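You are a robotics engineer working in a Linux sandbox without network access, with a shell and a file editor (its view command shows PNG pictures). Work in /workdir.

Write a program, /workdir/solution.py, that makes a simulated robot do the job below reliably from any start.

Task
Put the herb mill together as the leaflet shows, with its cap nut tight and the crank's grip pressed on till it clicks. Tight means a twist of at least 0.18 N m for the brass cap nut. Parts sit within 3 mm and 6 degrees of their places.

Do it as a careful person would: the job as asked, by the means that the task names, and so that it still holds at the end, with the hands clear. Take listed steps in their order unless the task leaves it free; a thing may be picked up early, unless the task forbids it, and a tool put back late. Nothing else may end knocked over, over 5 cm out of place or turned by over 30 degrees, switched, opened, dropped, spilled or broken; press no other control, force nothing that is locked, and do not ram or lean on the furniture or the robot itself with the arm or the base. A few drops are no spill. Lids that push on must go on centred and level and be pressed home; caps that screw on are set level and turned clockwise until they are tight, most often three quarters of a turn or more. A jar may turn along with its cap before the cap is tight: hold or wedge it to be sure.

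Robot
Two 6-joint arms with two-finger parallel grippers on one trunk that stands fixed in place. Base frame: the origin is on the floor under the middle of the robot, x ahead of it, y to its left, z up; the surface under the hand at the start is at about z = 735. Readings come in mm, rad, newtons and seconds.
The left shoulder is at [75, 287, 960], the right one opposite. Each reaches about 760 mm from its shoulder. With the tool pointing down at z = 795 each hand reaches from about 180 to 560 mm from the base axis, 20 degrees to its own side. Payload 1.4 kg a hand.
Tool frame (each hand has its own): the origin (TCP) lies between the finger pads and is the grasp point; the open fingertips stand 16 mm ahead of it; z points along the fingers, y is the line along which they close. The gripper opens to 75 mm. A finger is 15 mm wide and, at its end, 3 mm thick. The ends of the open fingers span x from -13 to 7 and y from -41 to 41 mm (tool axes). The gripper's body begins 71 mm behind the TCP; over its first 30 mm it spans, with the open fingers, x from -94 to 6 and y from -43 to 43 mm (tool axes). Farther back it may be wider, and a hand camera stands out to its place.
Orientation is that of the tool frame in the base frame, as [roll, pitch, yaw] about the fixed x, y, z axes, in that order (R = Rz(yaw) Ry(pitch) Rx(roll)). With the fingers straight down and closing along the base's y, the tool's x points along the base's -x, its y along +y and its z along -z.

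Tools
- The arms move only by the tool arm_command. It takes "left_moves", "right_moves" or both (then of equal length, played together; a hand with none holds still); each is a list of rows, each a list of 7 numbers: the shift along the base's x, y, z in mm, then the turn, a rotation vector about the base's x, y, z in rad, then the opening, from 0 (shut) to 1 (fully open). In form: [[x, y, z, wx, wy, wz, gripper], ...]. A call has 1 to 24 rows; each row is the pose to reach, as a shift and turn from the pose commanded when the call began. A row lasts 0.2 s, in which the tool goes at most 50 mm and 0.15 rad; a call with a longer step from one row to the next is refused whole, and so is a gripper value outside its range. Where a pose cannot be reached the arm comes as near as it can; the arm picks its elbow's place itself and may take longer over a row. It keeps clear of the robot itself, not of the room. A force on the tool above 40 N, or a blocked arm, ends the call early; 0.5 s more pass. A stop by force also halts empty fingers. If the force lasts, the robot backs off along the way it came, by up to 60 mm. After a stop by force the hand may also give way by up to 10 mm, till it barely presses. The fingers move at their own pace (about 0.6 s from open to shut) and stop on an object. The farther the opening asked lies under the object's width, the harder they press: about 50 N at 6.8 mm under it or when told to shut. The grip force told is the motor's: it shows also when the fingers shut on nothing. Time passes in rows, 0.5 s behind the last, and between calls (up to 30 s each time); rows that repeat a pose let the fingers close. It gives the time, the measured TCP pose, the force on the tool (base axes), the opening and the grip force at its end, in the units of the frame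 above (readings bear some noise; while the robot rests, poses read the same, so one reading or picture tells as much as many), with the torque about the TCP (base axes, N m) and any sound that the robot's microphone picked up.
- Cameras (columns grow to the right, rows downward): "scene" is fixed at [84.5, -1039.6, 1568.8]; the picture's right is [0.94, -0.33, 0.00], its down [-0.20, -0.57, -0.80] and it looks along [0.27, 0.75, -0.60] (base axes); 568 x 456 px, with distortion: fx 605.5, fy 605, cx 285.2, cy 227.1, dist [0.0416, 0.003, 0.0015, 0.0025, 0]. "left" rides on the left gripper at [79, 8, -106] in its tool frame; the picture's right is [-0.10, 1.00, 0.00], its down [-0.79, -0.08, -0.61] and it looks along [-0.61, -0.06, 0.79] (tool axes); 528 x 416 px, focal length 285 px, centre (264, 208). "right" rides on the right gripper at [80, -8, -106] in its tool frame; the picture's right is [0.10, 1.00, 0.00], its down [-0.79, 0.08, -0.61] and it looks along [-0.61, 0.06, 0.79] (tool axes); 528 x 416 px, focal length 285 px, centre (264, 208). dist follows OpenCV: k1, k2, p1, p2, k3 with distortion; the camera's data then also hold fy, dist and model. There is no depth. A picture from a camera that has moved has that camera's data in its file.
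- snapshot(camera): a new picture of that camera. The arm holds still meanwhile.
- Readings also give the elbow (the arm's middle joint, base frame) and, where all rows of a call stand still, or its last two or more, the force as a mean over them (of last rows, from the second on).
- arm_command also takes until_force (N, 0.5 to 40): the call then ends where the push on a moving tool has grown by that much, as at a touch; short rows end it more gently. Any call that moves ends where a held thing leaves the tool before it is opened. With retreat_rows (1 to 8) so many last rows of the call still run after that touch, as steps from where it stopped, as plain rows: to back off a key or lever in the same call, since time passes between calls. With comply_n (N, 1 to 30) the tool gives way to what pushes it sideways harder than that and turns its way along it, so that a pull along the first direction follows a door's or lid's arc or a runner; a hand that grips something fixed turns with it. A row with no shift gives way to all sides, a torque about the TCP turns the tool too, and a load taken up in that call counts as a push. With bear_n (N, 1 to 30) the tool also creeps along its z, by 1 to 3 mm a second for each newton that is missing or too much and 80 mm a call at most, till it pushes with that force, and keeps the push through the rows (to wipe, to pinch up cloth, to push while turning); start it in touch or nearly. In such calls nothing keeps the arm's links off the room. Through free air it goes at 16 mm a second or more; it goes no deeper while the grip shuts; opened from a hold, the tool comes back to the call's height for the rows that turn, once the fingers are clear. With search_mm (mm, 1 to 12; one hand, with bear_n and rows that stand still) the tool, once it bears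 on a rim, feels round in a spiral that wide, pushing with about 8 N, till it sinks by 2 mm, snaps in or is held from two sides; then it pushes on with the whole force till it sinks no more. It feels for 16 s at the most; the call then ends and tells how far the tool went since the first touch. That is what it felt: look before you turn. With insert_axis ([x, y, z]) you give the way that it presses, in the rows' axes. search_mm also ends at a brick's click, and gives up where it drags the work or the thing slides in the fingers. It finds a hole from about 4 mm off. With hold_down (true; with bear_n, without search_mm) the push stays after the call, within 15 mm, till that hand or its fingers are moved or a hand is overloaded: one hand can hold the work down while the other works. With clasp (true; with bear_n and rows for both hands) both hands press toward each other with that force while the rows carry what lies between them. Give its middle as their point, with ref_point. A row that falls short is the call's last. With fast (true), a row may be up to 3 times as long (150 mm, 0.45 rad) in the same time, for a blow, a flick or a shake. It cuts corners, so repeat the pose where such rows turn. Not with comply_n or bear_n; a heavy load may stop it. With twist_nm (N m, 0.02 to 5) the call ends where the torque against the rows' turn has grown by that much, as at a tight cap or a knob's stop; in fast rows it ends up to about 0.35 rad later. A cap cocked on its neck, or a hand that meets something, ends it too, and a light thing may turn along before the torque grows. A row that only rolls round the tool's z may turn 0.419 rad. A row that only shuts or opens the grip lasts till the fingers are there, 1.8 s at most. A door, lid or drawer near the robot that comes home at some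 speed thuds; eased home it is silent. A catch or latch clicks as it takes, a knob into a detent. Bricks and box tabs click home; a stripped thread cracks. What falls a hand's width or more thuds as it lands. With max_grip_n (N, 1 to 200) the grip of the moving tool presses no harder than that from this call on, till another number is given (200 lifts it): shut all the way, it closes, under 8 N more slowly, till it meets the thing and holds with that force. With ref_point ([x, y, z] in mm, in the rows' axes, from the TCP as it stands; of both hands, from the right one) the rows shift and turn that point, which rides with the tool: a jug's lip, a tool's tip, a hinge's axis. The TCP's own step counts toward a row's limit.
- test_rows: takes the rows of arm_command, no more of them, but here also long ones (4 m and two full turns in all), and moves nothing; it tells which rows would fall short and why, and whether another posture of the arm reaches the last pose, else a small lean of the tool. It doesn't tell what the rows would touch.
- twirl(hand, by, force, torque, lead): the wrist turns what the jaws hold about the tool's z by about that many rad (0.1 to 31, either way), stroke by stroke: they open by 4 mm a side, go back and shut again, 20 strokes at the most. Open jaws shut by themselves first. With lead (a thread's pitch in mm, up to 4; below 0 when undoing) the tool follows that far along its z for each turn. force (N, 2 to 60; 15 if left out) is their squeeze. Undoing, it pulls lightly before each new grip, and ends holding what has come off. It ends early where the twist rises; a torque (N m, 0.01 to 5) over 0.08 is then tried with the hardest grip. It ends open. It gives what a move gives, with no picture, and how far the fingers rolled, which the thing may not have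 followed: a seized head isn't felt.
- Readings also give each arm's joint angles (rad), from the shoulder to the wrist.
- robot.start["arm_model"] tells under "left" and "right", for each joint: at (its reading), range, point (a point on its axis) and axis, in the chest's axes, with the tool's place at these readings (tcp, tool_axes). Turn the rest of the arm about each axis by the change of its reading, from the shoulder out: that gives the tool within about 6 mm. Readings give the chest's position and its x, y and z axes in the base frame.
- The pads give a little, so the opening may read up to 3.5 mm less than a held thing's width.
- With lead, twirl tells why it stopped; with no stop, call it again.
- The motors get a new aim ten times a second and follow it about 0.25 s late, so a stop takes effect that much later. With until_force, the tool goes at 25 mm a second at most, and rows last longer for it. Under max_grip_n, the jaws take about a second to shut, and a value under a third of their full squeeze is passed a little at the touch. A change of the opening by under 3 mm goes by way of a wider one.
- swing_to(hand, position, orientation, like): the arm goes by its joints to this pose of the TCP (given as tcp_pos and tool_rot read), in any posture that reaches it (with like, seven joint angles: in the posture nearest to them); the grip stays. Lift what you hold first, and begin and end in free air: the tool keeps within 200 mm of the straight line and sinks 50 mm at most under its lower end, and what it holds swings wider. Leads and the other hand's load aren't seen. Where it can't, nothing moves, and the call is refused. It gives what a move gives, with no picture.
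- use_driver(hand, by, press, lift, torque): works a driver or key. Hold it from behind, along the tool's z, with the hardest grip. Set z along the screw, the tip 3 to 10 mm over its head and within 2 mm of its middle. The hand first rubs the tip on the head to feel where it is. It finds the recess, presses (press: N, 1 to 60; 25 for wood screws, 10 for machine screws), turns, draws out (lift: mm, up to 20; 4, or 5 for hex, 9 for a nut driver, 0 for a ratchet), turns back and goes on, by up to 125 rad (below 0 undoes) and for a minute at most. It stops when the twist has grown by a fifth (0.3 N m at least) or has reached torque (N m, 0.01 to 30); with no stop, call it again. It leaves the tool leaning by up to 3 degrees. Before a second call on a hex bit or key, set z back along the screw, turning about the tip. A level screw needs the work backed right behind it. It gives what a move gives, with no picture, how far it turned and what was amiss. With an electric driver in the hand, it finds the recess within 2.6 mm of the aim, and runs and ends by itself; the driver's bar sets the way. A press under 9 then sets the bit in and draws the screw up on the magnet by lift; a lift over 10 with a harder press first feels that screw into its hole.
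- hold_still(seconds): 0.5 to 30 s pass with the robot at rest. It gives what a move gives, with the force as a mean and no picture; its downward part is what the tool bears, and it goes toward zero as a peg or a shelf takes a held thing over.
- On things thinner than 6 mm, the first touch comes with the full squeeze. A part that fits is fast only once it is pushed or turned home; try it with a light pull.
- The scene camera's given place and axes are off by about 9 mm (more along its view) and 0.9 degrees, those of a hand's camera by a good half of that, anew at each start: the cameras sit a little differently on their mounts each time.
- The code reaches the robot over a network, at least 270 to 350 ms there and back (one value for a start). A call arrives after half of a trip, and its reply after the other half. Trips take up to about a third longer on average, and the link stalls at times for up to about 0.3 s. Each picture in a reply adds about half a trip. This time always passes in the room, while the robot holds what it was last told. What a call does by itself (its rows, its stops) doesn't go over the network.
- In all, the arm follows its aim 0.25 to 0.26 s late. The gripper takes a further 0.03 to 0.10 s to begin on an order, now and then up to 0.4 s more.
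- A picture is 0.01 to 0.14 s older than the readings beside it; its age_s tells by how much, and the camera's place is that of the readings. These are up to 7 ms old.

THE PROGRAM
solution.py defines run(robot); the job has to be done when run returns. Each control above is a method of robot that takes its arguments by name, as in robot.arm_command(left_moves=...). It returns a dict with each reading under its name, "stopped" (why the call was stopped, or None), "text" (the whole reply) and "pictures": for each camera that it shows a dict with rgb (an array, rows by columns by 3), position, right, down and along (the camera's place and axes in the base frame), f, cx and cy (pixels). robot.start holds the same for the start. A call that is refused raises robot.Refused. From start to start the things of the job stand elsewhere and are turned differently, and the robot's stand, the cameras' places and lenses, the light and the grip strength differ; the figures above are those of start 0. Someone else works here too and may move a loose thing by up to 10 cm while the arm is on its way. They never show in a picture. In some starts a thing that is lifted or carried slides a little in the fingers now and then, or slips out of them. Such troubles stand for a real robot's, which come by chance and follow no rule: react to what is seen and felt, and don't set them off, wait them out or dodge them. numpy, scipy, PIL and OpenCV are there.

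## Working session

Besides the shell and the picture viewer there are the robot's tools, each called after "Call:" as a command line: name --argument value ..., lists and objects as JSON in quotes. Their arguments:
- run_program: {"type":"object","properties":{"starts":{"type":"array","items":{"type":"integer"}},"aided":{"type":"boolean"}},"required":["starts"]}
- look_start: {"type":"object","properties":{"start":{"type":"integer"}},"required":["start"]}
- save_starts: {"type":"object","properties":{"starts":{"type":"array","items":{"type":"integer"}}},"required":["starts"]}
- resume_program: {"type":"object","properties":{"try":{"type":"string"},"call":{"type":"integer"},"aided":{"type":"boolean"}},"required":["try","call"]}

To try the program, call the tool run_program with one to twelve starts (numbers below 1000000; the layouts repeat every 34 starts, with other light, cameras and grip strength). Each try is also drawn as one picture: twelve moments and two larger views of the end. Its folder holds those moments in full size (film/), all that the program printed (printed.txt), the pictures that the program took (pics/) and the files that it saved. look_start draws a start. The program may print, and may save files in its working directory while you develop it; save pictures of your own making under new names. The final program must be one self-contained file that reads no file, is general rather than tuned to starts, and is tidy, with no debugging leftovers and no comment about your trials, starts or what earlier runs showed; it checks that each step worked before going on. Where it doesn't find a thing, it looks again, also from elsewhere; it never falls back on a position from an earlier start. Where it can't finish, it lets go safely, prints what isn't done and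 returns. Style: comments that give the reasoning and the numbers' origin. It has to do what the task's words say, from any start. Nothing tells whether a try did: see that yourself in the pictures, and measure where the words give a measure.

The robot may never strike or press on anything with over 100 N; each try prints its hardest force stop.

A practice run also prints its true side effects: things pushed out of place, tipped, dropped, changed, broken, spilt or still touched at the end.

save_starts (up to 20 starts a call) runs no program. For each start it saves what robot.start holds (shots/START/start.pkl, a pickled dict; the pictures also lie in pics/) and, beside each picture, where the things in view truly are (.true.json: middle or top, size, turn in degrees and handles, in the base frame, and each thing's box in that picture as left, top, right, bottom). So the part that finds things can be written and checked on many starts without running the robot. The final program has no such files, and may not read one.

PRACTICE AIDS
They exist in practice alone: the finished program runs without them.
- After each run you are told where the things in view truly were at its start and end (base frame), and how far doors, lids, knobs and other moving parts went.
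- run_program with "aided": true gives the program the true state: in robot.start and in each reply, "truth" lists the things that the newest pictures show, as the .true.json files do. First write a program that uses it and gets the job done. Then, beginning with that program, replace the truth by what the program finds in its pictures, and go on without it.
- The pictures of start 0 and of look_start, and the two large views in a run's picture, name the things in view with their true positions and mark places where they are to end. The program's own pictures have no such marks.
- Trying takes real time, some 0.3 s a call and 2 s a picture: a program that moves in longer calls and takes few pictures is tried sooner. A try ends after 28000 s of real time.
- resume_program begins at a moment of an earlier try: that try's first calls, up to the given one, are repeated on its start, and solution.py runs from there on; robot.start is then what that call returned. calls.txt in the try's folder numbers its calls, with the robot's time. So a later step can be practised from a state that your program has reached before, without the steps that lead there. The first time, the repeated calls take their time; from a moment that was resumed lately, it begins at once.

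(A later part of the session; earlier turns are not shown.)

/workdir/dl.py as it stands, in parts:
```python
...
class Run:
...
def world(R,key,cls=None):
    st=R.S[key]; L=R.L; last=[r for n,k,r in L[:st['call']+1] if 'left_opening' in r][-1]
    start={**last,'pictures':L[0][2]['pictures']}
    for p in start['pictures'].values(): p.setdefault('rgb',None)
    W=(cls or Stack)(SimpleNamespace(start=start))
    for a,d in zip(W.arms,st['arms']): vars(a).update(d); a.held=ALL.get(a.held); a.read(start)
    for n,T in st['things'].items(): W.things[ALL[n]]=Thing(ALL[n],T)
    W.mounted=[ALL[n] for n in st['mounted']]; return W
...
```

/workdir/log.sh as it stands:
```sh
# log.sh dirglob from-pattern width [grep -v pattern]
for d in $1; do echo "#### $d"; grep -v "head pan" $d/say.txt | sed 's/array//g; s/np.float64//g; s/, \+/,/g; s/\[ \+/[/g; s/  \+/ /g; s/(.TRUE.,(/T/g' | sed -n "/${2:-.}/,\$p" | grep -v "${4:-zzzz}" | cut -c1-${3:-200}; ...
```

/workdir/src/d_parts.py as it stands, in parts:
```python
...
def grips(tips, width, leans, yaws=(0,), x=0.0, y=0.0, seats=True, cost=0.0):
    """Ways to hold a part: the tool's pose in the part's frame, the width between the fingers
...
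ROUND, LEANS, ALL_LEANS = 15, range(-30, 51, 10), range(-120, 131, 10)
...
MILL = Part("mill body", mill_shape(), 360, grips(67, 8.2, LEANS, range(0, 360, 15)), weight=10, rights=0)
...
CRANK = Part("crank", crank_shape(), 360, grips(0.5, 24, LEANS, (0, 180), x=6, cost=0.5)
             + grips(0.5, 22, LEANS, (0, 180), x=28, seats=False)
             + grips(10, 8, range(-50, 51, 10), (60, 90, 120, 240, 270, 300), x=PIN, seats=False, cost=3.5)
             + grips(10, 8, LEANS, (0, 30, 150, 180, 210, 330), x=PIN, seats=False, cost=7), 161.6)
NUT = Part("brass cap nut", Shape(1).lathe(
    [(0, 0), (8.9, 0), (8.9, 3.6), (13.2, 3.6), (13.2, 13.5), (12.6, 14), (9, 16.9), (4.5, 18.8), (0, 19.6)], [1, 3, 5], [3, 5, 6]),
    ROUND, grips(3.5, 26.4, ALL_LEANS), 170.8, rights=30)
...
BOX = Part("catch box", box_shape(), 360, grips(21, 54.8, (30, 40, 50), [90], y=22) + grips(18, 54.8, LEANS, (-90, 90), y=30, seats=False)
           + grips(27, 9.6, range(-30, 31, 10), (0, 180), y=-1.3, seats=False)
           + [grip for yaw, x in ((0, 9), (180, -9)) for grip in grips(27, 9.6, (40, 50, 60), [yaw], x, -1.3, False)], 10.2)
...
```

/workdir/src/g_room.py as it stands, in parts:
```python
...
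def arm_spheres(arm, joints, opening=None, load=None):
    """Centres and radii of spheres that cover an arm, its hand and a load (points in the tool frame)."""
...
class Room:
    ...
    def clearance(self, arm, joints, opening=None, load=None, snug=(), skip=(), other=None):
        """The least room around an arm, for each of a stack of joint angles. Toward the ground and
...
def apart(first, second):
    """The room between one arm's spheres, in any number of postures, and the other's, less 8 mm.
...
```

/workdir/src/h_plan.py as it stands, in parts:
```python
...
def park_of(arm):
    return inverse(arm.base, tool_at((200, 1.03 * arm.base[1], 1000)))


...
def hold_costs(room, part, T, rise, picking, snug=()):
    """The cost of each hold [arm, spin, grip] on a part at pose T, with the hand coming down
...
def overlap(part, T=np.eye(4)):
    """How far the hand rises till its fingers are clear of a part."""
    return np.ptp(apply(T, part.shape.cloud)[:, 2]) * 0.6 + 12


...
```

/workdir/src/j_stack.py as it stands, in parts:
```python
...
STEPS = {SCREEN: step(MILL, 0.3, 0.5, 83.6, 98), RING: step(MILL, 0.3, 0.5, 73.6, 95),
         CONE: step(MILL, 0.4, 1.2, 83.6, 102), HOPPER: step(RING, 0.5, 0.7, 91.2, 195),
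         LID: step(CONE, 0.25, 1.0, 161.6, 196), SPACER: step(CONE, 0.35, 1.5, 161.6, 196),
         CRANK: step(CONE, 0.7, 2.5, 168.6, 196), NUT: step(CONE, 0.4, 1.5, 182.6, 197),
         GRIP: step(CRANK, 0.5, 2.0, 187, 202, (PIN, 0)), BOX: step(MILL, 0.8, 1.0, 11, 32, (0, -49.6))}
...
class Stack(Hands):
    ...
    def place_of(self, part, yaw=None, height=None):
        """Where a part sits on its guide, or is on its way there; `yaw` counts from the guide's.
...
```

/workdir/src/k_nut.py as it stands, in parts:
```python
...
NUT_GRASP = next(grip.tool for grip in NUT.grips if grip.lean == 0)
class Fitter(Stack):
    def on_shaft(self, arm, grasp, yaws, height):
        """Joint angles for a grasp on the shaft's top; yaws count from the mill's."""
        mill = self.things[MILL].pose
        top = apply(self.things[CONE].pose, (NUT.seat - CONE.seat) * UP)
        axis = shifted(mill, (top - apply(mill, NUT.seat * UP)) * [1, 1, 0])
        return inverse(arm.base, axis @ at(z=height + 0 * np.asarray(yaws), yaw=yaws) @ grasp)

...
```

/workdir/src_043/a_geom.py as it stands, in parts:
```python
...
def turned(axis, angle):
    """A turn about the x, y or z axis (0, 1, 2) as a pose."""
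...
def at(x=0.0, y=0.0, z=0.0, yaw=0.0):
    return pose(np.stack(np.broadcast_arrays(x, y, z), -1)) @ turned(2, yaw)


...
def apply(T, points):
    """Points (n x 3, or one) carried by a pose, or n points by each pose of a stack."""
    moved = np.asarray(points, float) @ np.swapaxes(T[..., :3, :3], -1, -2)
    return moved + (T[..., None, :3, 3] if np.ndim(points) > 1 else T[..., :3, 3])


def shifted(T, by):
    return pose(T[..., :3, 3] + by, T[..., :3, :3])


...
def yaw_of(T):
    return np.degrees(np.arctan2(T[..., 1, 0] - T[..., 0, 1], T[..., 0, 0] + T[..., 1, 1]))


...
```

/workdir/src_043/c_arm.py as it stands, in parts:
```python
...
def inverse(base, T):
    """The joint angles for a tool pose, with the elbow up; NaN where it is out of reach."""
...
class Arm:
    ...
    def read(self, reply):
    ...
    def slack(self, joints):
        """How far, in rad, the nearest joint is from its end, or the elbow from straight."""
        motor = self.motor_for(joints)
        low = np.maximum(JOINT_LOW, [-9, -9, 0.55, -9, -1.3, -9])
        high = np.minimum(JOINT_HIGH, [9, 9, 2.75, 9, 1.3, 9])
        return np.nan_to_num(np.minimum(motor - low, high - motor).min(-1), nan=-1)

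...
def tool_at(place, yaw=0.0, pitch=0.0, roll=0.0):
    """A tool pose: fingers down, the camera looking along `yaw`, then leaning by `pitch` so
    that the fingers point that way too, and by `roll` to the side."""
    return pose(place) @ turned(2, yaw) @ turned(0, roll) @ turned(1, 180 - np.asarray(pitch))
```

```bash
cd /workdir; export OPENBLAS_NUM_THREADS=1; cp -r src src_044; cat > a1.py <<'EOF'
exec(open('dl.py').read())
import sys
for d in sorted(glob.glob('runs/044_start*')):
    R=Run(d)
    if 'tightening the cap nut' not in R.S: continue
    W=world(R,'tightening the cap nut',Job); worker,holder=W.arms; grasp=NUT_GRASP
    m=W.things[MILL].pose
    print(d,m[:2,3],round(yaw_of(m)), 'crank',round(yaw_of(W.things[CRANK].pose)))
    yaws=np.arange(0,360,10); postures=W.on_shaft(worker,grasp,yaws,NUT.seat+3)
    free=(worker.slack(postures)>0.05)&(worker.slack(W.on_shaft(worker,grasp,yaws,STEPS[NUT].hover))>0.02)
    out=[]
    for p in range(50,96,5):
        cage=W.place_of(CRANK,None,CRANK.seat)@tool_at((45,0,-8.5),180,p)@at(-5.1,0,-16.3)
        J=inverse(holder.base,np.array([cage,cage@at(z=-25),cage@at(z=-45)]))
        if np.isnan(J).any(): out.append(f'{p}:x'); continue
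        clear=free.copy(); clear[free]=apart(arm_spheres(worker,postures[free],40),arm_spheres(holder,J[0],36))>5
        runs=np.cumprod([np.roll(clear,-n) for n in range(15)],0).sum(0)-1
        c=W.room.clearance(holder,J,36,None,W.mounted,other=park_of(worker))
        out.append(f'{p}:r{runs.max()} s{holder.slack(J).min():.2f} c{c.round().astype(int).tolist()}')
    print('  ',free.sum(),' | '.join(out))
EOF
python3 a1.py 2>&1 | cut -c1-420 | head -30
```

```text
runs/044_start36 [412.8 136.9] -132 crank -132
   24 50:r-1 s0.83 c[26, 26, 26] | 55:r1 s0.70 c[26, 26, 26] | 60:r1 s0.58 c[26, 26, 26] | 65:r4 s0.47 c[26, 26, 26] | 70:r6 s0.37 c[26, 26, 26] | 75:r8 s0.29 c[26, 26, 26] | 80:r14 s0.22 c[26, 26, 26] | 85:r14 s0.17 c[26, 26, 26] | 90:r14 s-0.03 c[26, 26, 26] | 95:r14 s-0.25 c[26, 22, 14]
runs/044_start38 [387.3 126.5] -146 crank -150
   25 50:r-1 s0.84 c[26, 26, 26] | 55:r1 s0.72 c[26, 26, 26] | 60:r2 s0.61 c[26, 25, 26] | 65:r3 s0.51 c[26, 15, 11] | 70:r6 s0.42 c[26, 8, -2] | 75:r7 s0.34 c[26, 8, -9] | 80:r14 s0.27 c[26, 11, -6] | 85:r14 s0.23 c[26, 15, -2] | 90:r14 s0.03 c[26, 21, 3] | 95:r14 s-0.22 c[11, 9, 7]
runs/044_start40 [400.3 151.8] -136 crank -137
   24 50:r-1 s0.91 c[26, 26, 26] | 55:r1 s0.78 c[26, 26, 26] | 60:r2 s0.65 c[26, 26, 26] | 65:r4 s0.54 c[26, 26, 26] | 70:r7 s0.44 c[26, 26, 26] | 75:r8 s0.36 c[26, 26, 26] | 80:r14 s0.29 c[26, 26, 26] | 85:r14 s0.24 c[19, 22, 21] | 90:r14 s0.02 c[8, 8, 8] | 95:r14 s-0.20 c[-3, -5, -7]
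runs/044_start42 [395.2 150.2] -146 crank -151
   24 50:r-1 s0.89 c[26, 26, 26] | 55:r1 s0.80 c[26, 26, 26] | 60:r2 s0.69 c[26, 26, 26] | 65:r3 s0.59 c[26, 19, 12] | 70:r6 s0.50 c[26, 14, 1] | 75:r7 s0.43 c[26, 16, -1] | 80:r14 s0.37 c[26, 19, 2] | 85:r14 s0.30 c[26, 24, 6] | 90:r14 s0.05 c[26, 26, 12] | 95:r14 s-0.18 c[6, 3, 1]
runs/044_start47 [398.5 156.7] -132 crank -128
   25 50:r-1 s0.87 c[26, 26, 26] | 55:r0 s0.74 c[26, 26, 26] | 60:r2 s0.62 c[26, 26, 26] | 65:r3 s0.50 c[26, 26, 26] | 70:r6 s0.41 c[26, 26, 26] | 75:r7 s0.32 c[26, 26, 26] | 80:r14 s0.25 c[26, 26, 26] | 85:r14 s0.20 c[26, 26, 26] | 90:r14 s0.03 c[26, 26, 26] | 95:r14 s-0.19 c[26, 23, 17]
runs/044_start52 [416.2 143.1] -151 crank -148
   25 50:r-1 s0.91 c[26, 26, 26] | 55:r0 s0.84 c[26, 26, 26] | 60:r1 s0.72 c[26, 26, 26] | 65:r3 s0.61 c[26, 26, 26] | 70:r6 s0.51 c[26, 26, 26] | 75:r8 s0.43 c[26, 26, 26] | 80:r14 s0.37 c[26, 26, 26] | 85:r14 s0.31 c[26, 26, 26] | 90:r14 s0.07 c[26, 26, 26] | 95:r14 s-0.16 c[18, 12, 9]
runs/044_start54 [407.6 143. ] -124 crank -126
   25 50:r-1 s0.83 c[26, 26, 26] | 55:r1 s0.70 c[26, 26, 26] | 60:r2 s0.58 c[26, 26, 26] | 65:r4 s0.47 c[26, 26, 26] | 70:r7 s0.38 c[26, 26, 26] | 75:r8 s0.30 c[26, 26, 26] | 80:r14 s0.23 c[26, 26, 26] | 85:r14 s0.16 c[17, 26, 26] | 90:r14 s-0.07 c[9, 25, 26] | 95:r14 s-0.29 c[4, 20, 17]
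runs/044_start62 [412.2 162.2] -154 crank -152
   24 50:r-1 s0.87 c[26, 26, 26] | 55:r1 s0.82 c[26, 26, 26] | 60:r1 s0.77 c[26, 26, 26] | 65:r3 s0.69 c[26, 26, 24] | 70:r6 s0.60 c[26, 26, 16] | 75:r8 s0.52 c[26, 26, 14] | 80:r14 s0.46 c[26, 26, 17] | 85:r14 s0.41 c[26, 26, 21] | 90:r14 s0.19 c[26, 26, 26] | 95:r14 s-0.04 c[11, 6, 4]
runs/044_start65 [395.9 106.3] -134 crank -134
   24 50:r-1 s0.67 c[26, 26, 26] | 55:r1 s0.54 c[26, 26, 26] | 60:r1 s0.43 c[26, 26, 26] | 65:r4 s0.32 c[26, 26, 26] | 70:r6 s0.22 c[26, 26, 26] | 75:r8 s0.14 c[26, 26, 26] | 80:r14 s0.07 c[26, 26, 26] | 85:r14 s0.02 c[26, 26, 26] | 90:r14 s-0.06 c[26, 26, 26] | 95:r14 s-0.31 c[21, 13, 9]
runs/044_start66 [367.5 109.7] -137 crank -139
   25 50:r-1 s0.62 c[26, 26, 26] | 55:r1 s0.50 c[26, 26, 26] | 60:r2 s0.39 c[26, 26, 26] | 65:r4 s0.28 c[26, 18, 14] | 70:r6 s0.19 c[26, 12, 2] | 75:r7 s0.10 c[26, 12, -2] | 80:r14 s0.04 c[26, 15, 0] | 85:r14 s-0.01 c[26, 19, 4] | 90:r14 s-0.08 c[26, 24, 9] | 95:r14 s-0.35 c[10, 7, 5]
```

```bash
cd /workdir; cat src/h_scout.py
```

```text
# ---------------------------------------------------------------------------
# Looking around.
# ---------------------------------------------------------------------------

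# Place, yaw and pitch of the left hand, and mirrored of the right one, whose pictures cover the table.
SURVEY = [(270, 320, 950, 0, -15), (205, 300, 1030, 0, 6), (380, 320, 1030, 0, 8), (470, 300, 1030, 0, 25),
          (410, 100, 1030, -12, 22), (300, 90, 1030, -15, 8), (200, 120, 1030, -15, 4)]
SIGHT = unit([-0.28, 0, 0.96])      # in the tool frame, the middle of what the fingers leave free of the picture


class Scout:
    def __init__(self, robot):
        self.robot = robot
        self.arms = [Arm(robot, hand) for hand in BASES]
        self.room = Room(self.arms)
        self.things = self.room.things
        self.mounted = []
        self.missing = set()        # parts that are not where they were last seen
        self.postures = {arm: [park_of(arm)] for arm in self.arms}       # from which it has looked

    def other(self, arm):
        return self.arms[arm is self.arms[0]]

    def look(self, arm):
        view = View(arm, self.robot.snapshot(camera=arm.hand)["pictures"][arm.hand])
        view.add_hand(self.other(arm))
        return view

    def go(self, arm, joints, skip=()):
        """Takes an arm through free air to these joint angles, with the other one out of its way."""
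        if np.isnan(joints).any():
            raise Trouble("a pose is out of reach")
        if arm.adrift:
            arm.resync()
        try:
            path = self.room.route(arm, arm.joints, joints, (arm.held, *skip))
        except Trouble:
            via = inverse(arm.base, tool_at((300, 0.9 * arm.base[1], 1020), 0, 15))
            path = np.vstack([self.room.route(arm, a, b, (arm.held, *skip)) for a, b in ((arm.joints, via), (via, joints))])
        # The crank hangs out of the fingers by its whole length.
        if not arm.follow(path, 18 if arm.held is CRANK else 30 if arm.held else 42):
            raise Trouble("the arm was stopped on its way")

    def park(self, arm):
        if norm(arm.joints - park_of(arm)) > 0.15:
            self.go(arm, park_of(arm))

    def match(self, view, part, T, known, reach=0, depths=(0,), beside=None, expected=None):
        """Fits a part in a picture, near the pose T, with all other things as possible blockers."""
        view.blockers = [(other.shape, thing.pose) for other, thing in self.things.items()
                         if other not in (part, BOARD) and (beside is None or other in beside)]
        fit = view.seek(part.shape, T, known, reach, depths, expected)
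        note("match", view, part, T, fit)
        return fit

    def survey(self):
        """Pictures of the whole table, from heights at which no loose part can be in the way."""
        views = []
        for arm in self.arms:
            self.park(self.other(arm))
            arm.grip, side = 1.0, np.sign(arm.base[1])
            for x, y, z, yaw, pitch in SURVEY:
                with suppress(Trouble):
                    self.go(arm, inverse(arm.base, tool_at((x, side * y, z), side * yaw, pitch)))
                    views.append(self.look(arm))
        return views

    def inspect(self, arm, part, count, nearest=220):
        """Close pictures of a part, each from a posture unlike the earlier ones."""
        target, views = self.things[part].middle, []
        turn, pitch, far = lattice(range(-75, 76, 15), range(-35, 46, 10), nearest + np.array([0, 50, 100])).T
        tools = tool_at([0, 0, 0], heading(target - arm.base) + turn, pitch)
        eyes = target - far[:, None] * apply(tools, SIGHT)
        joints = inverse(arm.base, shifted(tools, eyes - apply(tools, arm.mount[:3, 3])))
        sight, others = np.linspace(eyes, target, 16)[1:-1], [other for other in self.things if other not in (part, BOARD)]
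        good = (arm.slack(joints) > 0.12) & (np.minimum(self.room.fixed_distance(sight), self.room.distance(sight, others, 12)).min(0) > 10)
        joints, far = joints[good], far[good]
        self.park(self.other(arm))
        arm.grip = 1.0
        while len(views) < count and len(joints):
            novelty = np.min([norm(joints - posture) for posture in self.postures[arm]], 0)
            best = (far / 120 + norm(joints - arm.joints) / 4 - np.minimum(novelty, 1.2)).argmin()
            if self.room.clearance(arm, joints[best], 75) > 20:
                with suppress(Trouble):
                    self.go(arm, joints[best])
                    self.postures[arm].append(arm.joints)
                    views.append(self.look(arm))
            joints, far = np.delete(joints, best, 0), np.delete(far, best)
        return views

    def settle(self, part, T):
        """Notes a part's pose. On level ground, its height and tilt are known better than a picture tells."""
        lying = self.room.rested(part, T)
        level = self.room.is_flat(part, T) and abs(self.room.height(part, T)) < 10 and lying[2, :3] @ T[2, :3] > 0.97
        self.things[part] = Thing(part, lying, spread(200, 0.5, 0.3, 60)) if level else Thing(part, T)

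    def identify(self, views, part, fallen, reach=1000):
        """Searches pictures for a part, within `reach` of where it was. Gives the rating."""
        score, T = search(self.room, views, part, fallen, reach)
        say("seen", part.name, score, T is not None and (apply(T, part.middle), int(yaw_of(T)), int(tilt_of(T))), true_place(part))
        if score > 0.25:
            self.settle(part, T)
            self.missing.discard(part)
        return score

    def calibrate(self, views, parts, reach):
        """Adjusts the arms' errors, and the poses of these parts, to the pictures."""
        for part in parts:
            thing = self.things[part]
            for view in clearest(views, apply(thing.pose, part.skin[::len(part.skin) // 20]), 14 if part is MILL else 7):
                fit = self.match(view, part, thing.pose, spread(8, 4, 3, 4), reach)
                if fit.share > 0.62 and fit.length > 2.5 * min(part.radius, 40):
                    thing.saw(fit)
        misfit = adjust(self.arms, list(self.things.values()), 4)
        say("calibrated", len(misfit), np.percentile(misfit, [50, 90, 100]))
        for view in views:
            view.update()

    def explore(self):
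        """Finds the board, the leaflet and the parts, and calibrates the arms by them."""
        for arm in self.arms:
            self.park(arm)
        views = self.survey()
        own = {arm: [view for view in views if view.arm is arm] for arm in self.arms}
        for arm in self.arms:
            if not any(find_mount(view) for view in own[arm][1:]):
                raise Trouble(f"the {arm.hand} camera does not show its fingers")
            for view in own[arm]:
                view.update()
            arm.wood = wood_of(own[arm])
        board = self.things[BOARD] = find_board(self.arms, views)
        for arm in self.arms:
            arm.table = table_of(own[arm], board)
        self.things[LEAFLET] = find_leaflet(views, board)
        scores = {part: self.identify(views, part, part is CONE) for part in COLOURS}
        self.calibrate(views, [part for part in COLOURS if scores[part] > 0.42], 8)
        # Close pictures confirm each part and tell which way round it lies.
        close = []
        for arm in self.arms:
            far = {part: [norm((thing.middle - each.base)[:2]) for each in (arm, self.other(arm))]
                   for part, thing in self.things.items() if part in COLOURS}
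            for part in sorted(far, key=lambda part: self.things[part].middle[1] * arm.base[1]):
                if far[part][0] < far[part][1] + 60 or part is MILL:
                    close += self.inspect(arm, part, 3 if part is MILL else 1 + (len(part.spins) <= 2 or scores[part] < 0.42))
        self.calibrate(close, [part for part in COLOURS if scores[part] > 0.42], 14)
        for view in views:
            view.update()
        for part in COLOURS:
            if part not in self.things or scores[part] < 0.5 or len(part.spins) <= 2:
                if part not in self.things or self.identify(views + close, part, part is CONE, 70) < 0.38:
                    if self.identify(views + close, part, True) < 0.38:
                        self.missing.add(part)
        for part in COLOURS:
            if part not in self.things:
                self.find(part)
            elif part in self.missing:
                with suppress(Trouble):     # it is looked for again when its turn comes
                    self.find(part)
            elif self.things[part].sightings:
                self.settle(part, self.things[part].pose)

    def lost(self, part):
        self.missing.add(part)
        self.things[part] = Thing(part, self.room.rested(part, self.things[part].pose))

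    def find(self, part):
        """Looks for a missing part around where it was, else all over the table, and then closely."""
        def nearer_arm():
            return min(self.arms, key=lambda arm: norm(self.things[part].middle - arm.base))
        for wide in (part not in self.things, True, True):
            if part not in self.missing:
                return
            views = self.survey() if wide else self.inspect(nearer_arm(), part, 3, 310)
            if self.identify(views, part, True, 1000 if wide else 190) > 0.25:
                views += self.inspect(nearer_arm(), part, 2)
                if self.identify(views, part, True, 60) < 0.35:
                    self.missing.add(part)
        if part in self.missing:
            raise Trouble(f"the {part.name} is not to be found")
```

```bash
cd /workdir; export OPENBLAS_NUM_THREADS=1; cat > a2.py <<'EOF'
exec(open('dl.py').read())
R=Run('runs/044_start40')
W=world(R,'putting the catch box in place',Job)
T=W.things[BOX].pose; print(T[:3,3],yaw_of(T))
n=len(BOX.grips)
BOX.grips=BOX.grips+[g for x in (-25.6,25.6) for g in grips(24,3.5,LEANS,(-90,90),x,32,False,3)]+grips(24,3.5,LEANS,(0,180),0,80.4,False,4)
for dx in (10,0,-10,-20):
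    t=time.time(); c=hold_costs(W.room,BOX,shifted(T,[dx,0,0]),overlap(BOX),True)
    print(dx,round(time.time()-t,2),[(int(a),int(k),BOX.grips[k].lean,round(float(c[a,s,k]),1)) for a,s,k in np.argwhere(np.isfinite(c))],n)
EOF
python3 a2.py 2>&1 | cut -c1-420 | head -30; sh log.sh runs/044_start40 'STEP putting the catch' 160 | head -20
```

```text
[196.9 -17.9 746.2] -61.10365792580219
10 0.21 [(0, 23, -10, 3.9), (0, 64, 20, 4.2), (0, 65, 30, 5.3), (0, 66, 40, 9.0), (0, 71, 0, 4.5), (0, 79, -10, 6.3), (0, 80, 0, 4.0), (0, 81, 10, 4.5), (0, 82, 20, 5.0), (0, 83, 30, 5.5), (1, 22, -20, 4.6), (1, 23, -10, 5.6), (1, 39, 50, 4.8), (1, 71, 0, 4.5), (1, 78, -20, 7.8), (1, 79, -10, 7.1), (1, 80, 0, 5.9), (1, 87, -20, 8.6), (1, 88, -10, 6.1), (1, 89, 0, 4.0), (1, 90, 10, 4.5), (1, 91, 20, 5.0), (1, 92, 30, 
0 0.18 [(0, 64, 20, 6.1), (0, 65, 30, 5.0), (0, 66, 40, 9.0), (0, 71, 0, 5.1), (0, 79, -10, 6.1), (0, 80, 0, 4.0), (0, 81, 10, 4.5), (0, 82, 20, 5.0), (0, 83, 30, 6.4), (1, 71, 0, 5.1), (1, 78, -20, 8.0), (1, 79, -10, 7.3), (1, 80, 0, 6.1), (1, 87, -20, 9.3), (1, 88, -10, 6.3), (1, 89, 0, 4.0), (1, 90, 10, 4.5), (1, 91, 20, 5.0), (1, 92, 30, 5.5), (1, 93, 40, 6.0), (1, 94, 50, 6.5)] 41
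-10 0.23 [(0, 53, 0, 10.4), (0, 65, 30, 4.7), (0, 66, 40, 8.7), (0, 71, 0, 5.1), (0, 79, -10, 6.1), (0, 80, 0, 4.0), (0, 81, 10, 4.5), (0, 82, 20, 7.0), (1, 53, 0, 10.4), (1, 71, 0, 5.1), (1, 78, -20, 8.3), (1, 79, -10, 7.5), (1, 80, 0, 6.4), (1, 89, 0, 6.7), (1, 90, 10, 4.5), (1, 91, 20, 5.0), (1, 92, 30, 5.5), (1, 93, 40, 6.0), (1, 94, 50, 6.5)] 41
-20 0.17 [(0, 65, 30, 6.6), (0, 66, 40, 8.0), (0, 70, -10, 7.1), (0, 71, 0, 9.1), (0, 79, -10, 6.1), (0, 80, 0, 4.0), (0, 81, 10, 5.5), (1, 70, -10, 7.1), (1, 71, 0, 9.1), (1, 78, -20, 8.6), (1, 79, -10, 7.8), (1, 80, 0, 6.7), (1, 90, 10, 5.7), (1, 91, 20, 5.0), (1, 92, 30, 5.5), (1, 93, 40, 6.0), (1, 94, 50, 6.5)] 41
#### runs/044_start40
[783 1915/210] STEP putting the catch box in place
[783 1915/210] TROUBLE no hand can take the catch box where it lies 
[794 1927/212] seen catch box 0.67 (([221.5,-1.8,763.3]),-61,0) ('TRUE',[233.0,0.0,763.0],-60.0,0)
[798 1933/214] seen catch box 0.65 (([221.7,-2.2,764.2]),-61,0) ('TRUE',[233.0,0.0,763.0],-60.0,0)
[798 1933/215] TROUBLE no hand can take the catch box where it lies 
[807 1943/216] seen catch box 0.76 (([223.1,-4. ,763.7]),-61,0) ('TRUE',[233.0,0.0,763.0],-60.0,0)
[811 1950/219] seen catch box 0.71 (([222.7,-3.7,764.8]),-61,0) ('TRUE',[233.0,0.0,763.0],-60.0,0)
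[811 1951/219] TROUBLE no hand can take the catch box where it lies 
[820 1961/221] seen catch box 0.81 (([223.3,-3.5,763.9]),-61,0) ('TRUE',[233.0,0.0,763.0],-60.0,0)
[824 1967/223] seen catch box 0.74 (([223.4,-3.3,764.5]),-61,0) ('TRUE',[233.0,0.0,763.0],-60.0,0)
[824 1968/224] TROUBLE no hand can take the catch box where it lies 
[833 1977/226] seen catch box 0.72 (([222.2,-3.4,764.1]),-61,1) ('TRUE',[233.0,0.0,763.0],-60.0,0)
[837 1984/228] seen catch box 0.71 (([222.4,-3.2,764.6]),-61,0) ('TRUE',[233.0,0.0,763.0],-60.0,0)
[837 1984/229] TROUBLE no hand can take the catch box where it lies 
[846 1995/231] seen catch box 0.69 (([223.1,-3.1,763.8]),-60,0) ('TRUE',[233.0,0.0,763.0],-60.0,0)
[850 2003/233] seen catch box 0.66 (([222.7,-3.1,764.4]),-60,0) ('TRUE',[233.0,0.0,763.0],-60.0,0)
[850 2003/234] TROUBLE no hand can take the catch box where it lies 
[853 2006/234] GAVE UP putting the catch box in place no hand can take the catch box where it lies 
[858 2010/234] END brass screen [0.7 0.7 0. ] 110.00 0
```

```bash
cd /workdir; sh log.sh runs/044_start52 'STEP putting the red' 170 'crept' | head -60
```

```text
#### runs/044_start52
[383 900/137] STEP putting the red hopper in place
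[383 903/139] == red hopper left lean 20 final True 2.00 [410.9 139.2 826.9]
[387 910/139] found off by [-0.5 -4. -1.6 -0.3 0.2 0. ]
[400 923/140] took [0.4 -0.1 -0.3 -0. 0.1 0. ] 2.80
[402 925/140] SLID [0.4 -3.8 -0.3 -0.5 1.4 3.4] 0.4062016 0.7440645 T[148.5,-56.8,-53. ]),20.0,1)
[402 925/140] lifted 0.7440645 [-4.2 0.3 2.8 -0.3 -0.7 -0.8]
[409 939/142] == red hopper left lean 20 final True 2.00 [410.9 139.2 826.9]
[411 941/142] found off by [1.1 3.3 -0.7 -0.8 0.7 0. ]
[429 962/143] took [-1.3 0.7 -0.1 0.2 0.5 -0.5] 2.70
[431 965/143] SLID [0.7 -4.9 -0.6 -0. 0.6 1.5] 0.37609202 0.7384815 T[173.1,39.8,-57. ]),18.0,1)
[431 965/143] lifted 0.7384815 [-5.3 0.8 3.6 -0.4 -0.4 0.1]
[438 980/146] == red hopper left lean 20 final True 2.00 [410.9 139.2 826.9]
[440 983/146] found off by [0.9 3.3 -0.9 -0.7 0.8 -0. ]
[449 992/147] took [0.7 -0.7 0.4 -0.3 -0.1 -0.3] 2.50
[451 995/147] SLID [1. -4. -1. -0.3 0.4 1.4] 0.3734562 0.74238676 T[175.5,36.1,-57. ]),20.0,1)
[451 995/147] lifted 0.74238676 [-4.3 0.9 3.8 -0.5 -0.6 0.4]
[458 1010/151] == red hopper left lean 20 final True 2.00 [410.9 139.2 826.9]
[460 1013/151] found off by [1.3 3.3 -0.8 -0.8 0.8 -0. ]
[472 1025/151] took [0.2 -0.1 -1.3 0.3 -0.1 -0.1] 2.90
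[474 1028/151] SLID [0.6 -4.3 -0.7 -0.1 0.8 2.3] 0.39698243 0.75006396 T[172.7,41.2,-54. ]),23.0,1)
[474 1028/151] lifted 0.75006396 [-4.6 0.7 3.5 -0.4 -0.5 -0.1]
[481 1046/155] == red hopper left lean 20 final True 2.00 [410.9 139.2 826.9]
[483 1049/155] found off by [1.5 2.6 -1. -0.7 0.9 -0. ]
[494 1060/156] took [-0.5 -0.8 -0.5 -0.3 0.3 -0. ] 2.90
[496 1064/156] SLID [0.4 -3. -0.5 0. 1.1 3.2] 0.4021574 0.7144125 T[172.6,38.9,-55. ]),25.0,1)
[496 1064/156] lifted 0.7144125 [-3.5 0.5 2.9 -0.4 -0.3 -0.7]
[503 1081/159] == red hopper left lean 20 final True 2.00 [410.9 139.2 826.9]
[505 1084/159] found off by [1. 3.2 -0.8 -0.7 0.8 -0. ]
[514 1094/160] took [-0.7 0.1 -1.1 0.5 0.3 -0. ] 3.00
[516 1097/160] SLID [0.2 -4.7 -0.1 -0.3 1.3 3. ] 0.38275808 0.74842924 T[173.1,39.8,-53. ]),28.0,1)
[516 1097/160] lifted 0.74842924 [-5.2 0.4 3.1 -0.4 -0.6 -0.7]
[523 1116/162] == red hopper left lean 20 final True 2.00 [410.9 139.2 826.9]
[525 1119/162] found off by [0.3 3.3 -0.9 -0.8 0.7 0. ]
[535 1134/163] took [0.6 0.6 -0.3 0.4 -0.1 -0.1] 2.90
[537 1138/163] SLID [-0.1 -3.7 -0.2 0.1 1.7 3.8] 0.3846943 0.7579062 T[175. ,35.2,-55. ]),31.0,2)
[537 1138/163] lifted 0.7579062 [-4.1 0.2 2.7 -0.2 -0.3 -1.2]
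[547 1169/166] aim [0. -0.3 22.1 -0.9 1.8] 2.74 {'body': 79,'burr': 73,'pper': 62} T[-3.2,-1.6,22. ]),75.0,2)
[556 1194/168] aim [1.4 -1.7 19.6 -1.3 1.8] 0.48 {'body': 81,'burr': 83,'pper': 61} T[-5. ,-0.6,20. ]),75.0,2)
[560 1212/170] pressed [1.1 -0.9 11.3 -0.3 2. -0. ] [3.2 0.9 3.3] {'body': 75,'burr': 77,'pper': 72} T[-3.6,-0.2,12. ]),77.0,2)
[565 1223/171] aim [1.1 -2.9 17.7 -0.6 -2.6] 1.13 {'body': 80,'burr': 79,'pper': 67} T[-2.1,2.4,17. ]),75.0,2)
[572 1236/173] aim [1.9 -1.2 16.5 -0.6 -2.8] 1.18 {'body': 76,'burr': 79,'pper': 65} T[-2.2,0.1,16. ]),75.0,3)
[580 1251/174] aim [0.6 -1.6 18. -0.2 -3.4] 0.54 {'body': 76,'burr': 78,'pper': 62} T[-1.7,1. ,17. ]),74.0,2)
[585 1270/176] pressed [-1.5 -0.8 1.1 -0.1 2.5 -0. ] [1.4 -0.3 6.8] {'body': 74,'burr': 83,'pper': 68} T[-0.9,0.5,1. ]),76.0,2)
[590 1284/179] sits? red hopper 0.70 -0.86 [0.6 -1.5 -0.9 -0.3 -0.1 0. ] T[-0.4,1.4,-0. ]),76.0,0)
[590 1284/179] STEP putting the hopper lid in place
[590 1285/180] == hopper lid right lean 40 final True 4.00 [415.7 142.6 866.3]
[593 1290/180] found off by [0.2 0.5 0.2 0. 0.1 -0. ]
[606 1305/180] took [0.1 0.5 0.6 0.4 0.1 0.3] 24.50
[608 1308/180] lifted 0.7217384 [0.3 0.1 0.1 -0. 0.1 0.1]
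[618 1331/184] aim [2.9 0. 43.6 -1.6 1.7] 2.81 {'burr': 80,'body': 79,' lid': 64} T[1. ,1.7,44.8]),53.0,2)
[624 1354/185] aim [0.1 -0.9 41.6 -2.1 1.5] 1.22 {'burr': 69,'body': 79,' lid': 67} T[2.4,2.1,42.8]),53.0,2)
[629 1368/186] aim [1.8 0.9 48.7 -2.1 1.6] 1.09 {'burr': 70,'body': 80,' lid': 65} T[1.4,0.4,48.8]),53.0,2)
[640 1397/188] aim [-0.3 0.4 46.5 -0.3 2. ] 1.15 {'burr': 69,'body': 82,' lid': 68} T[3.6,0.2,46.8]),53.0,2)
[644 1409/189] aim [-1.4 -0.8 49.2 0.9 0.4] 3.01 {'burr': 74,'body': 82,' lid': 69} T[2.7,0.7,47.8]),53.0,2)
[652 1449/191] pressed [1.5 0.3 8. 1.8 -4. 0. ] [-2.9 -3.3 4.4] {'body': 87,'burr': 74,' lid': 59} T[-4.5,0.3,6.8]),59.0,2)
[657 1460/193] sits? hopper lid 0.50 inf [0. 0. 0. 0. 0. 0.] T[0.5,0.9,-0.2]),57.0,0)
[657 1460/193] TROUBLE the hopper lid does not sit in its place 
[666 1473/196] sits? hopper lid 0.77 0.84 [-0.1 -0.6 0.8 -1.4 -0.9 0. ] T[0.5,0.9,-0.2]),57.0,0)
[666 1473/196] STEP putting the white spacer in place
```

```bash
cd /workdir; export OPENBLAS_NUM_THREADS=1; cat > a3.py <<'EOF'
exec(open('dl.py').read())
for d in sorted(glob.glob('runs/04[34]_start*')):
    try: R=Run(d)
    except Exception as e: continue
    row=[]
    for key in ['putting the red hopper in place','putting the white spacer in place','putting the crank in place','putting the brass cap nut in place','tightening the cap nut','putting the crank grip in place','pressing the grip on','setting the crank straight','putting the catch box in place','end']:
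        if key not in R.S or not R.S[key]['truth']: row.append('      -     '); continue
        T=R.S[key]['truth']; m=T['mill body']; t=T['cone burr']
        o=apply(turned(2,-m['yaw']),np.array(t['centre'])-m['centre'])
        row.append(f"{o[0]:4.1f},{o[1]:4.1f},{t['tilt']:1d}  ")
    T=R.S['end']['truth'] if 'end' in R.S else None
    if T:
        m=T['mill body']; row.append(' '.join(f"{n[-4:]} {apply(turned(2,-m['yaw']),np.array(T[n]['centre'])-m['centre'])[:2].round(1)}" for n in ('hopper lid','brass cap nut','crank grip')))
    print(d[5:8],d[14:].rjust(2),''.join(row))
EOF
echo "       cone        lid         spacer      crank       nut        tight       grip        snap        straight    end"; python3 a3.py 2>&1 | cut -c1-220 | head -30
```

```text
       cone        lid         spacer      crank       nut        tight       grip        snap        straight    end
043 37  0.0, 0.0,0   0.0, 0.0,0   0.0, 0.0,0   0.0, 0.0,1   0.0, 0.0,1   1.4, 0.0,1   1.4, 0.0,2        -      1.4, 0.0,2   1.4, 0.0,2   lid [1.4 0. ]  nut [2.8 0.1] grip [70.3 -6.7]
043 44  0.0, 0.0,0   0.0, 0.0,0   0.0, 0.0,0   0.7,-0.7,1   1.4,-0.0,1   1.4,-0.0,1   1.4,-0.0,2        -      1.4,-0.0,2   1.4,-0.0,2   lid [ 1.4 -0. ]  nut [ 2.8 -0. ] grip [69.9 -6.2]
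043 52       -           -           -           -           -           -           -           -           -     -133.0,79.6,97   lid [164.9 411.1]  nut [240.  572.8] grip [349.3 460.9]
043 55 -0.5,-0.8,0  -0.5,-0.8,1   0.0, 0.0,0   0.0, 0.0,1   0.0, 0.0,0   1.4, 0.3,2   1.4, 0.3,3        -      1.4, 0.3,3   1.4, 0.3,3   lid [1.9 1.2]  nut [4.1 1. ] grip [71.2 -6.8]
043 58  0.0, 0.0,0   0.0, 0.0,0   0.0, 0.0,0   0.0, 0.0,1  -0.7,-0.7,0   0.7,-0.7,0   0.7,-0.7,0        -      0.7,-0.7,0   0.7,-0.7,0   lid [2.1 0.6]  nut [3.6 0.6] grip [71.2 -8.9]
043 60  0.0, 0.0,0   0.0, 0.0,0   0.0, 0.0,0   0.5, 0.9,1   0.5, 0.9,2   1.9, 1.2,2   1.4, 0.4,2        -      1.4, 0.4,2   2.2,-0.1,2   lid [2.7 0.7]  nut [4.1 1.1] grip [72.8 -3.9]
043 65       -           -           -           -           -           -           -           -           -     -208.0,-36.5,0   lid [279.8 352.8]  nut [383.5 399.1] grip [150.3 124.5]
043 66       -           -           -           -           -           -           -           -           -     -124.9,-220.2,0   lid [ 94.3 495.5]  nut [201.4 327.7] grip [172.3 606.9]
044 36 -0.7,-0.7,0   0.0, 0.0,0   0.0, 0.0,0   0.0, 0.0,1   0.7, 0.7,2   0.7, 0.7,1   1.4,-0.1,2   1.4,-0.1,2   1.5, 1.3,2   0.7, 0.7,2   lid [0.7 0.7]  nut [2.2 0.6] grip [70.8  0.5]
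044 38 -0.9, 0.5,0  -2.2, 0.1,1  -1.4,-0.4,1  -0.9, 0.5,0  -0.9, 0.5,1        -           -           -           -     -0.9, 0.5,1   lid [-0.9  0.5]  nut [-1.3  1.8] grip [158.5 146.8]
044 40  0.0, 0.0,0   0.0, 0.0,0   0.0, 0.0,0   0.0, 0.0,1   0.0, 0.0,0   0.7, 0.7,1   1.4,-0.0,1   1.4,-0.0,1   1.4,-0.0,2   1.4,-0.0,2   lid [ 1.4 -0. ]  nut [ 2.8 -0. ] grip [70.7 -0. ]
044 42 -1.4,-0.3,0  -1.4,-0.3,0  -0.9, 0.5,0   0.0, 0.0,0  -0.3, 1.4,2   1.4, 0.3,1   1.4, 0.3,2   1.4, 0.3,1   1.4, 0.3,2   0.9,-0.5,2   lid [ 0.9 -0.5]  nut [ 3.1 -0.7] grip [71.2 -1.9]
044 47  0.0, 0.0,0   0.0, 0.0,0   0.0, 0.0,0   0.0, 0.0,0   0.0, 0.0,0   0.7, 0.7,1   2.2, 0.6,2   2.2, 0.6,2   2.2, 0.6,2   2.2, 0.6,2   lid [2.2 0.6]  nut [4.3 1.2] grip [71.6  1.2]
044 52  0.5, 0.9,0   0.0, 0.0,0  -0.9, 0.5,0   0.0, 0.0,1  -0.9, 0.5,1   1.4, 0.4,2   1.4, 0.4,2   1.4, 0.4,2   1.4, 0.4,2   2.2,-0.1,2   lid [ 2.2 -0.1]  nut [ 4.  -1.1] grip [72.6 -0.3]
044 54 -1.4, 0.2,0  -1.4, 0.2,1  -1.4, 0.2,0   0.0, 0.0,1   0.6,-0.8,2   0.8, 0.6,2   0.8, 0.6,2   0.8, 0.6,2   1.4,-0.2,2   0.8, 0.6,2   lid [ 1.4 -0.2]  nut [3.  0.9] grip [71.  -0.3]
044 62 -0.9, 0.4,0  -0.9, 0.4,0  -0.9, 0.4,0   0.4, 0.9,1   0.4, 0.9,0   2.2, 0.1,0   2.2, 0.1,0   2.2, 0.1,0   2.2, 0.1,0   2.2, 0.1,0   lid [ 1.8 -0.8]  nut [ 3.1 -0.4] grip [71.1  1. ]
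044 65  0.0, 0.0,0  -0.7,-0.7,0  -0.7,-0.7,1   0.7,-0.7,1   0.7,-0.7,1   0.7,-0.7,1   0.7,-0.7,2   0.7,-0.7,2   0.7,-0.7,2   1.4,-0.0,2   lid [ 1.4 -0. ]  nut [ 2.8 -0. ] grip [70.7 -1.2]
044 66  0.0, 0.0,0  -0.6,-0.8,1   0.0, 0.0,0   0.0, 0.0,1   1.4, 0.2,1   0.6, 0.8,0   1.4, 0.2,2   1.4, 0.2,2   1.4, 0.2,2   1.2, 1.6,2   lid [1.2 1.6]  nut [2.6 1.8] grip [70.6  1.9]
```

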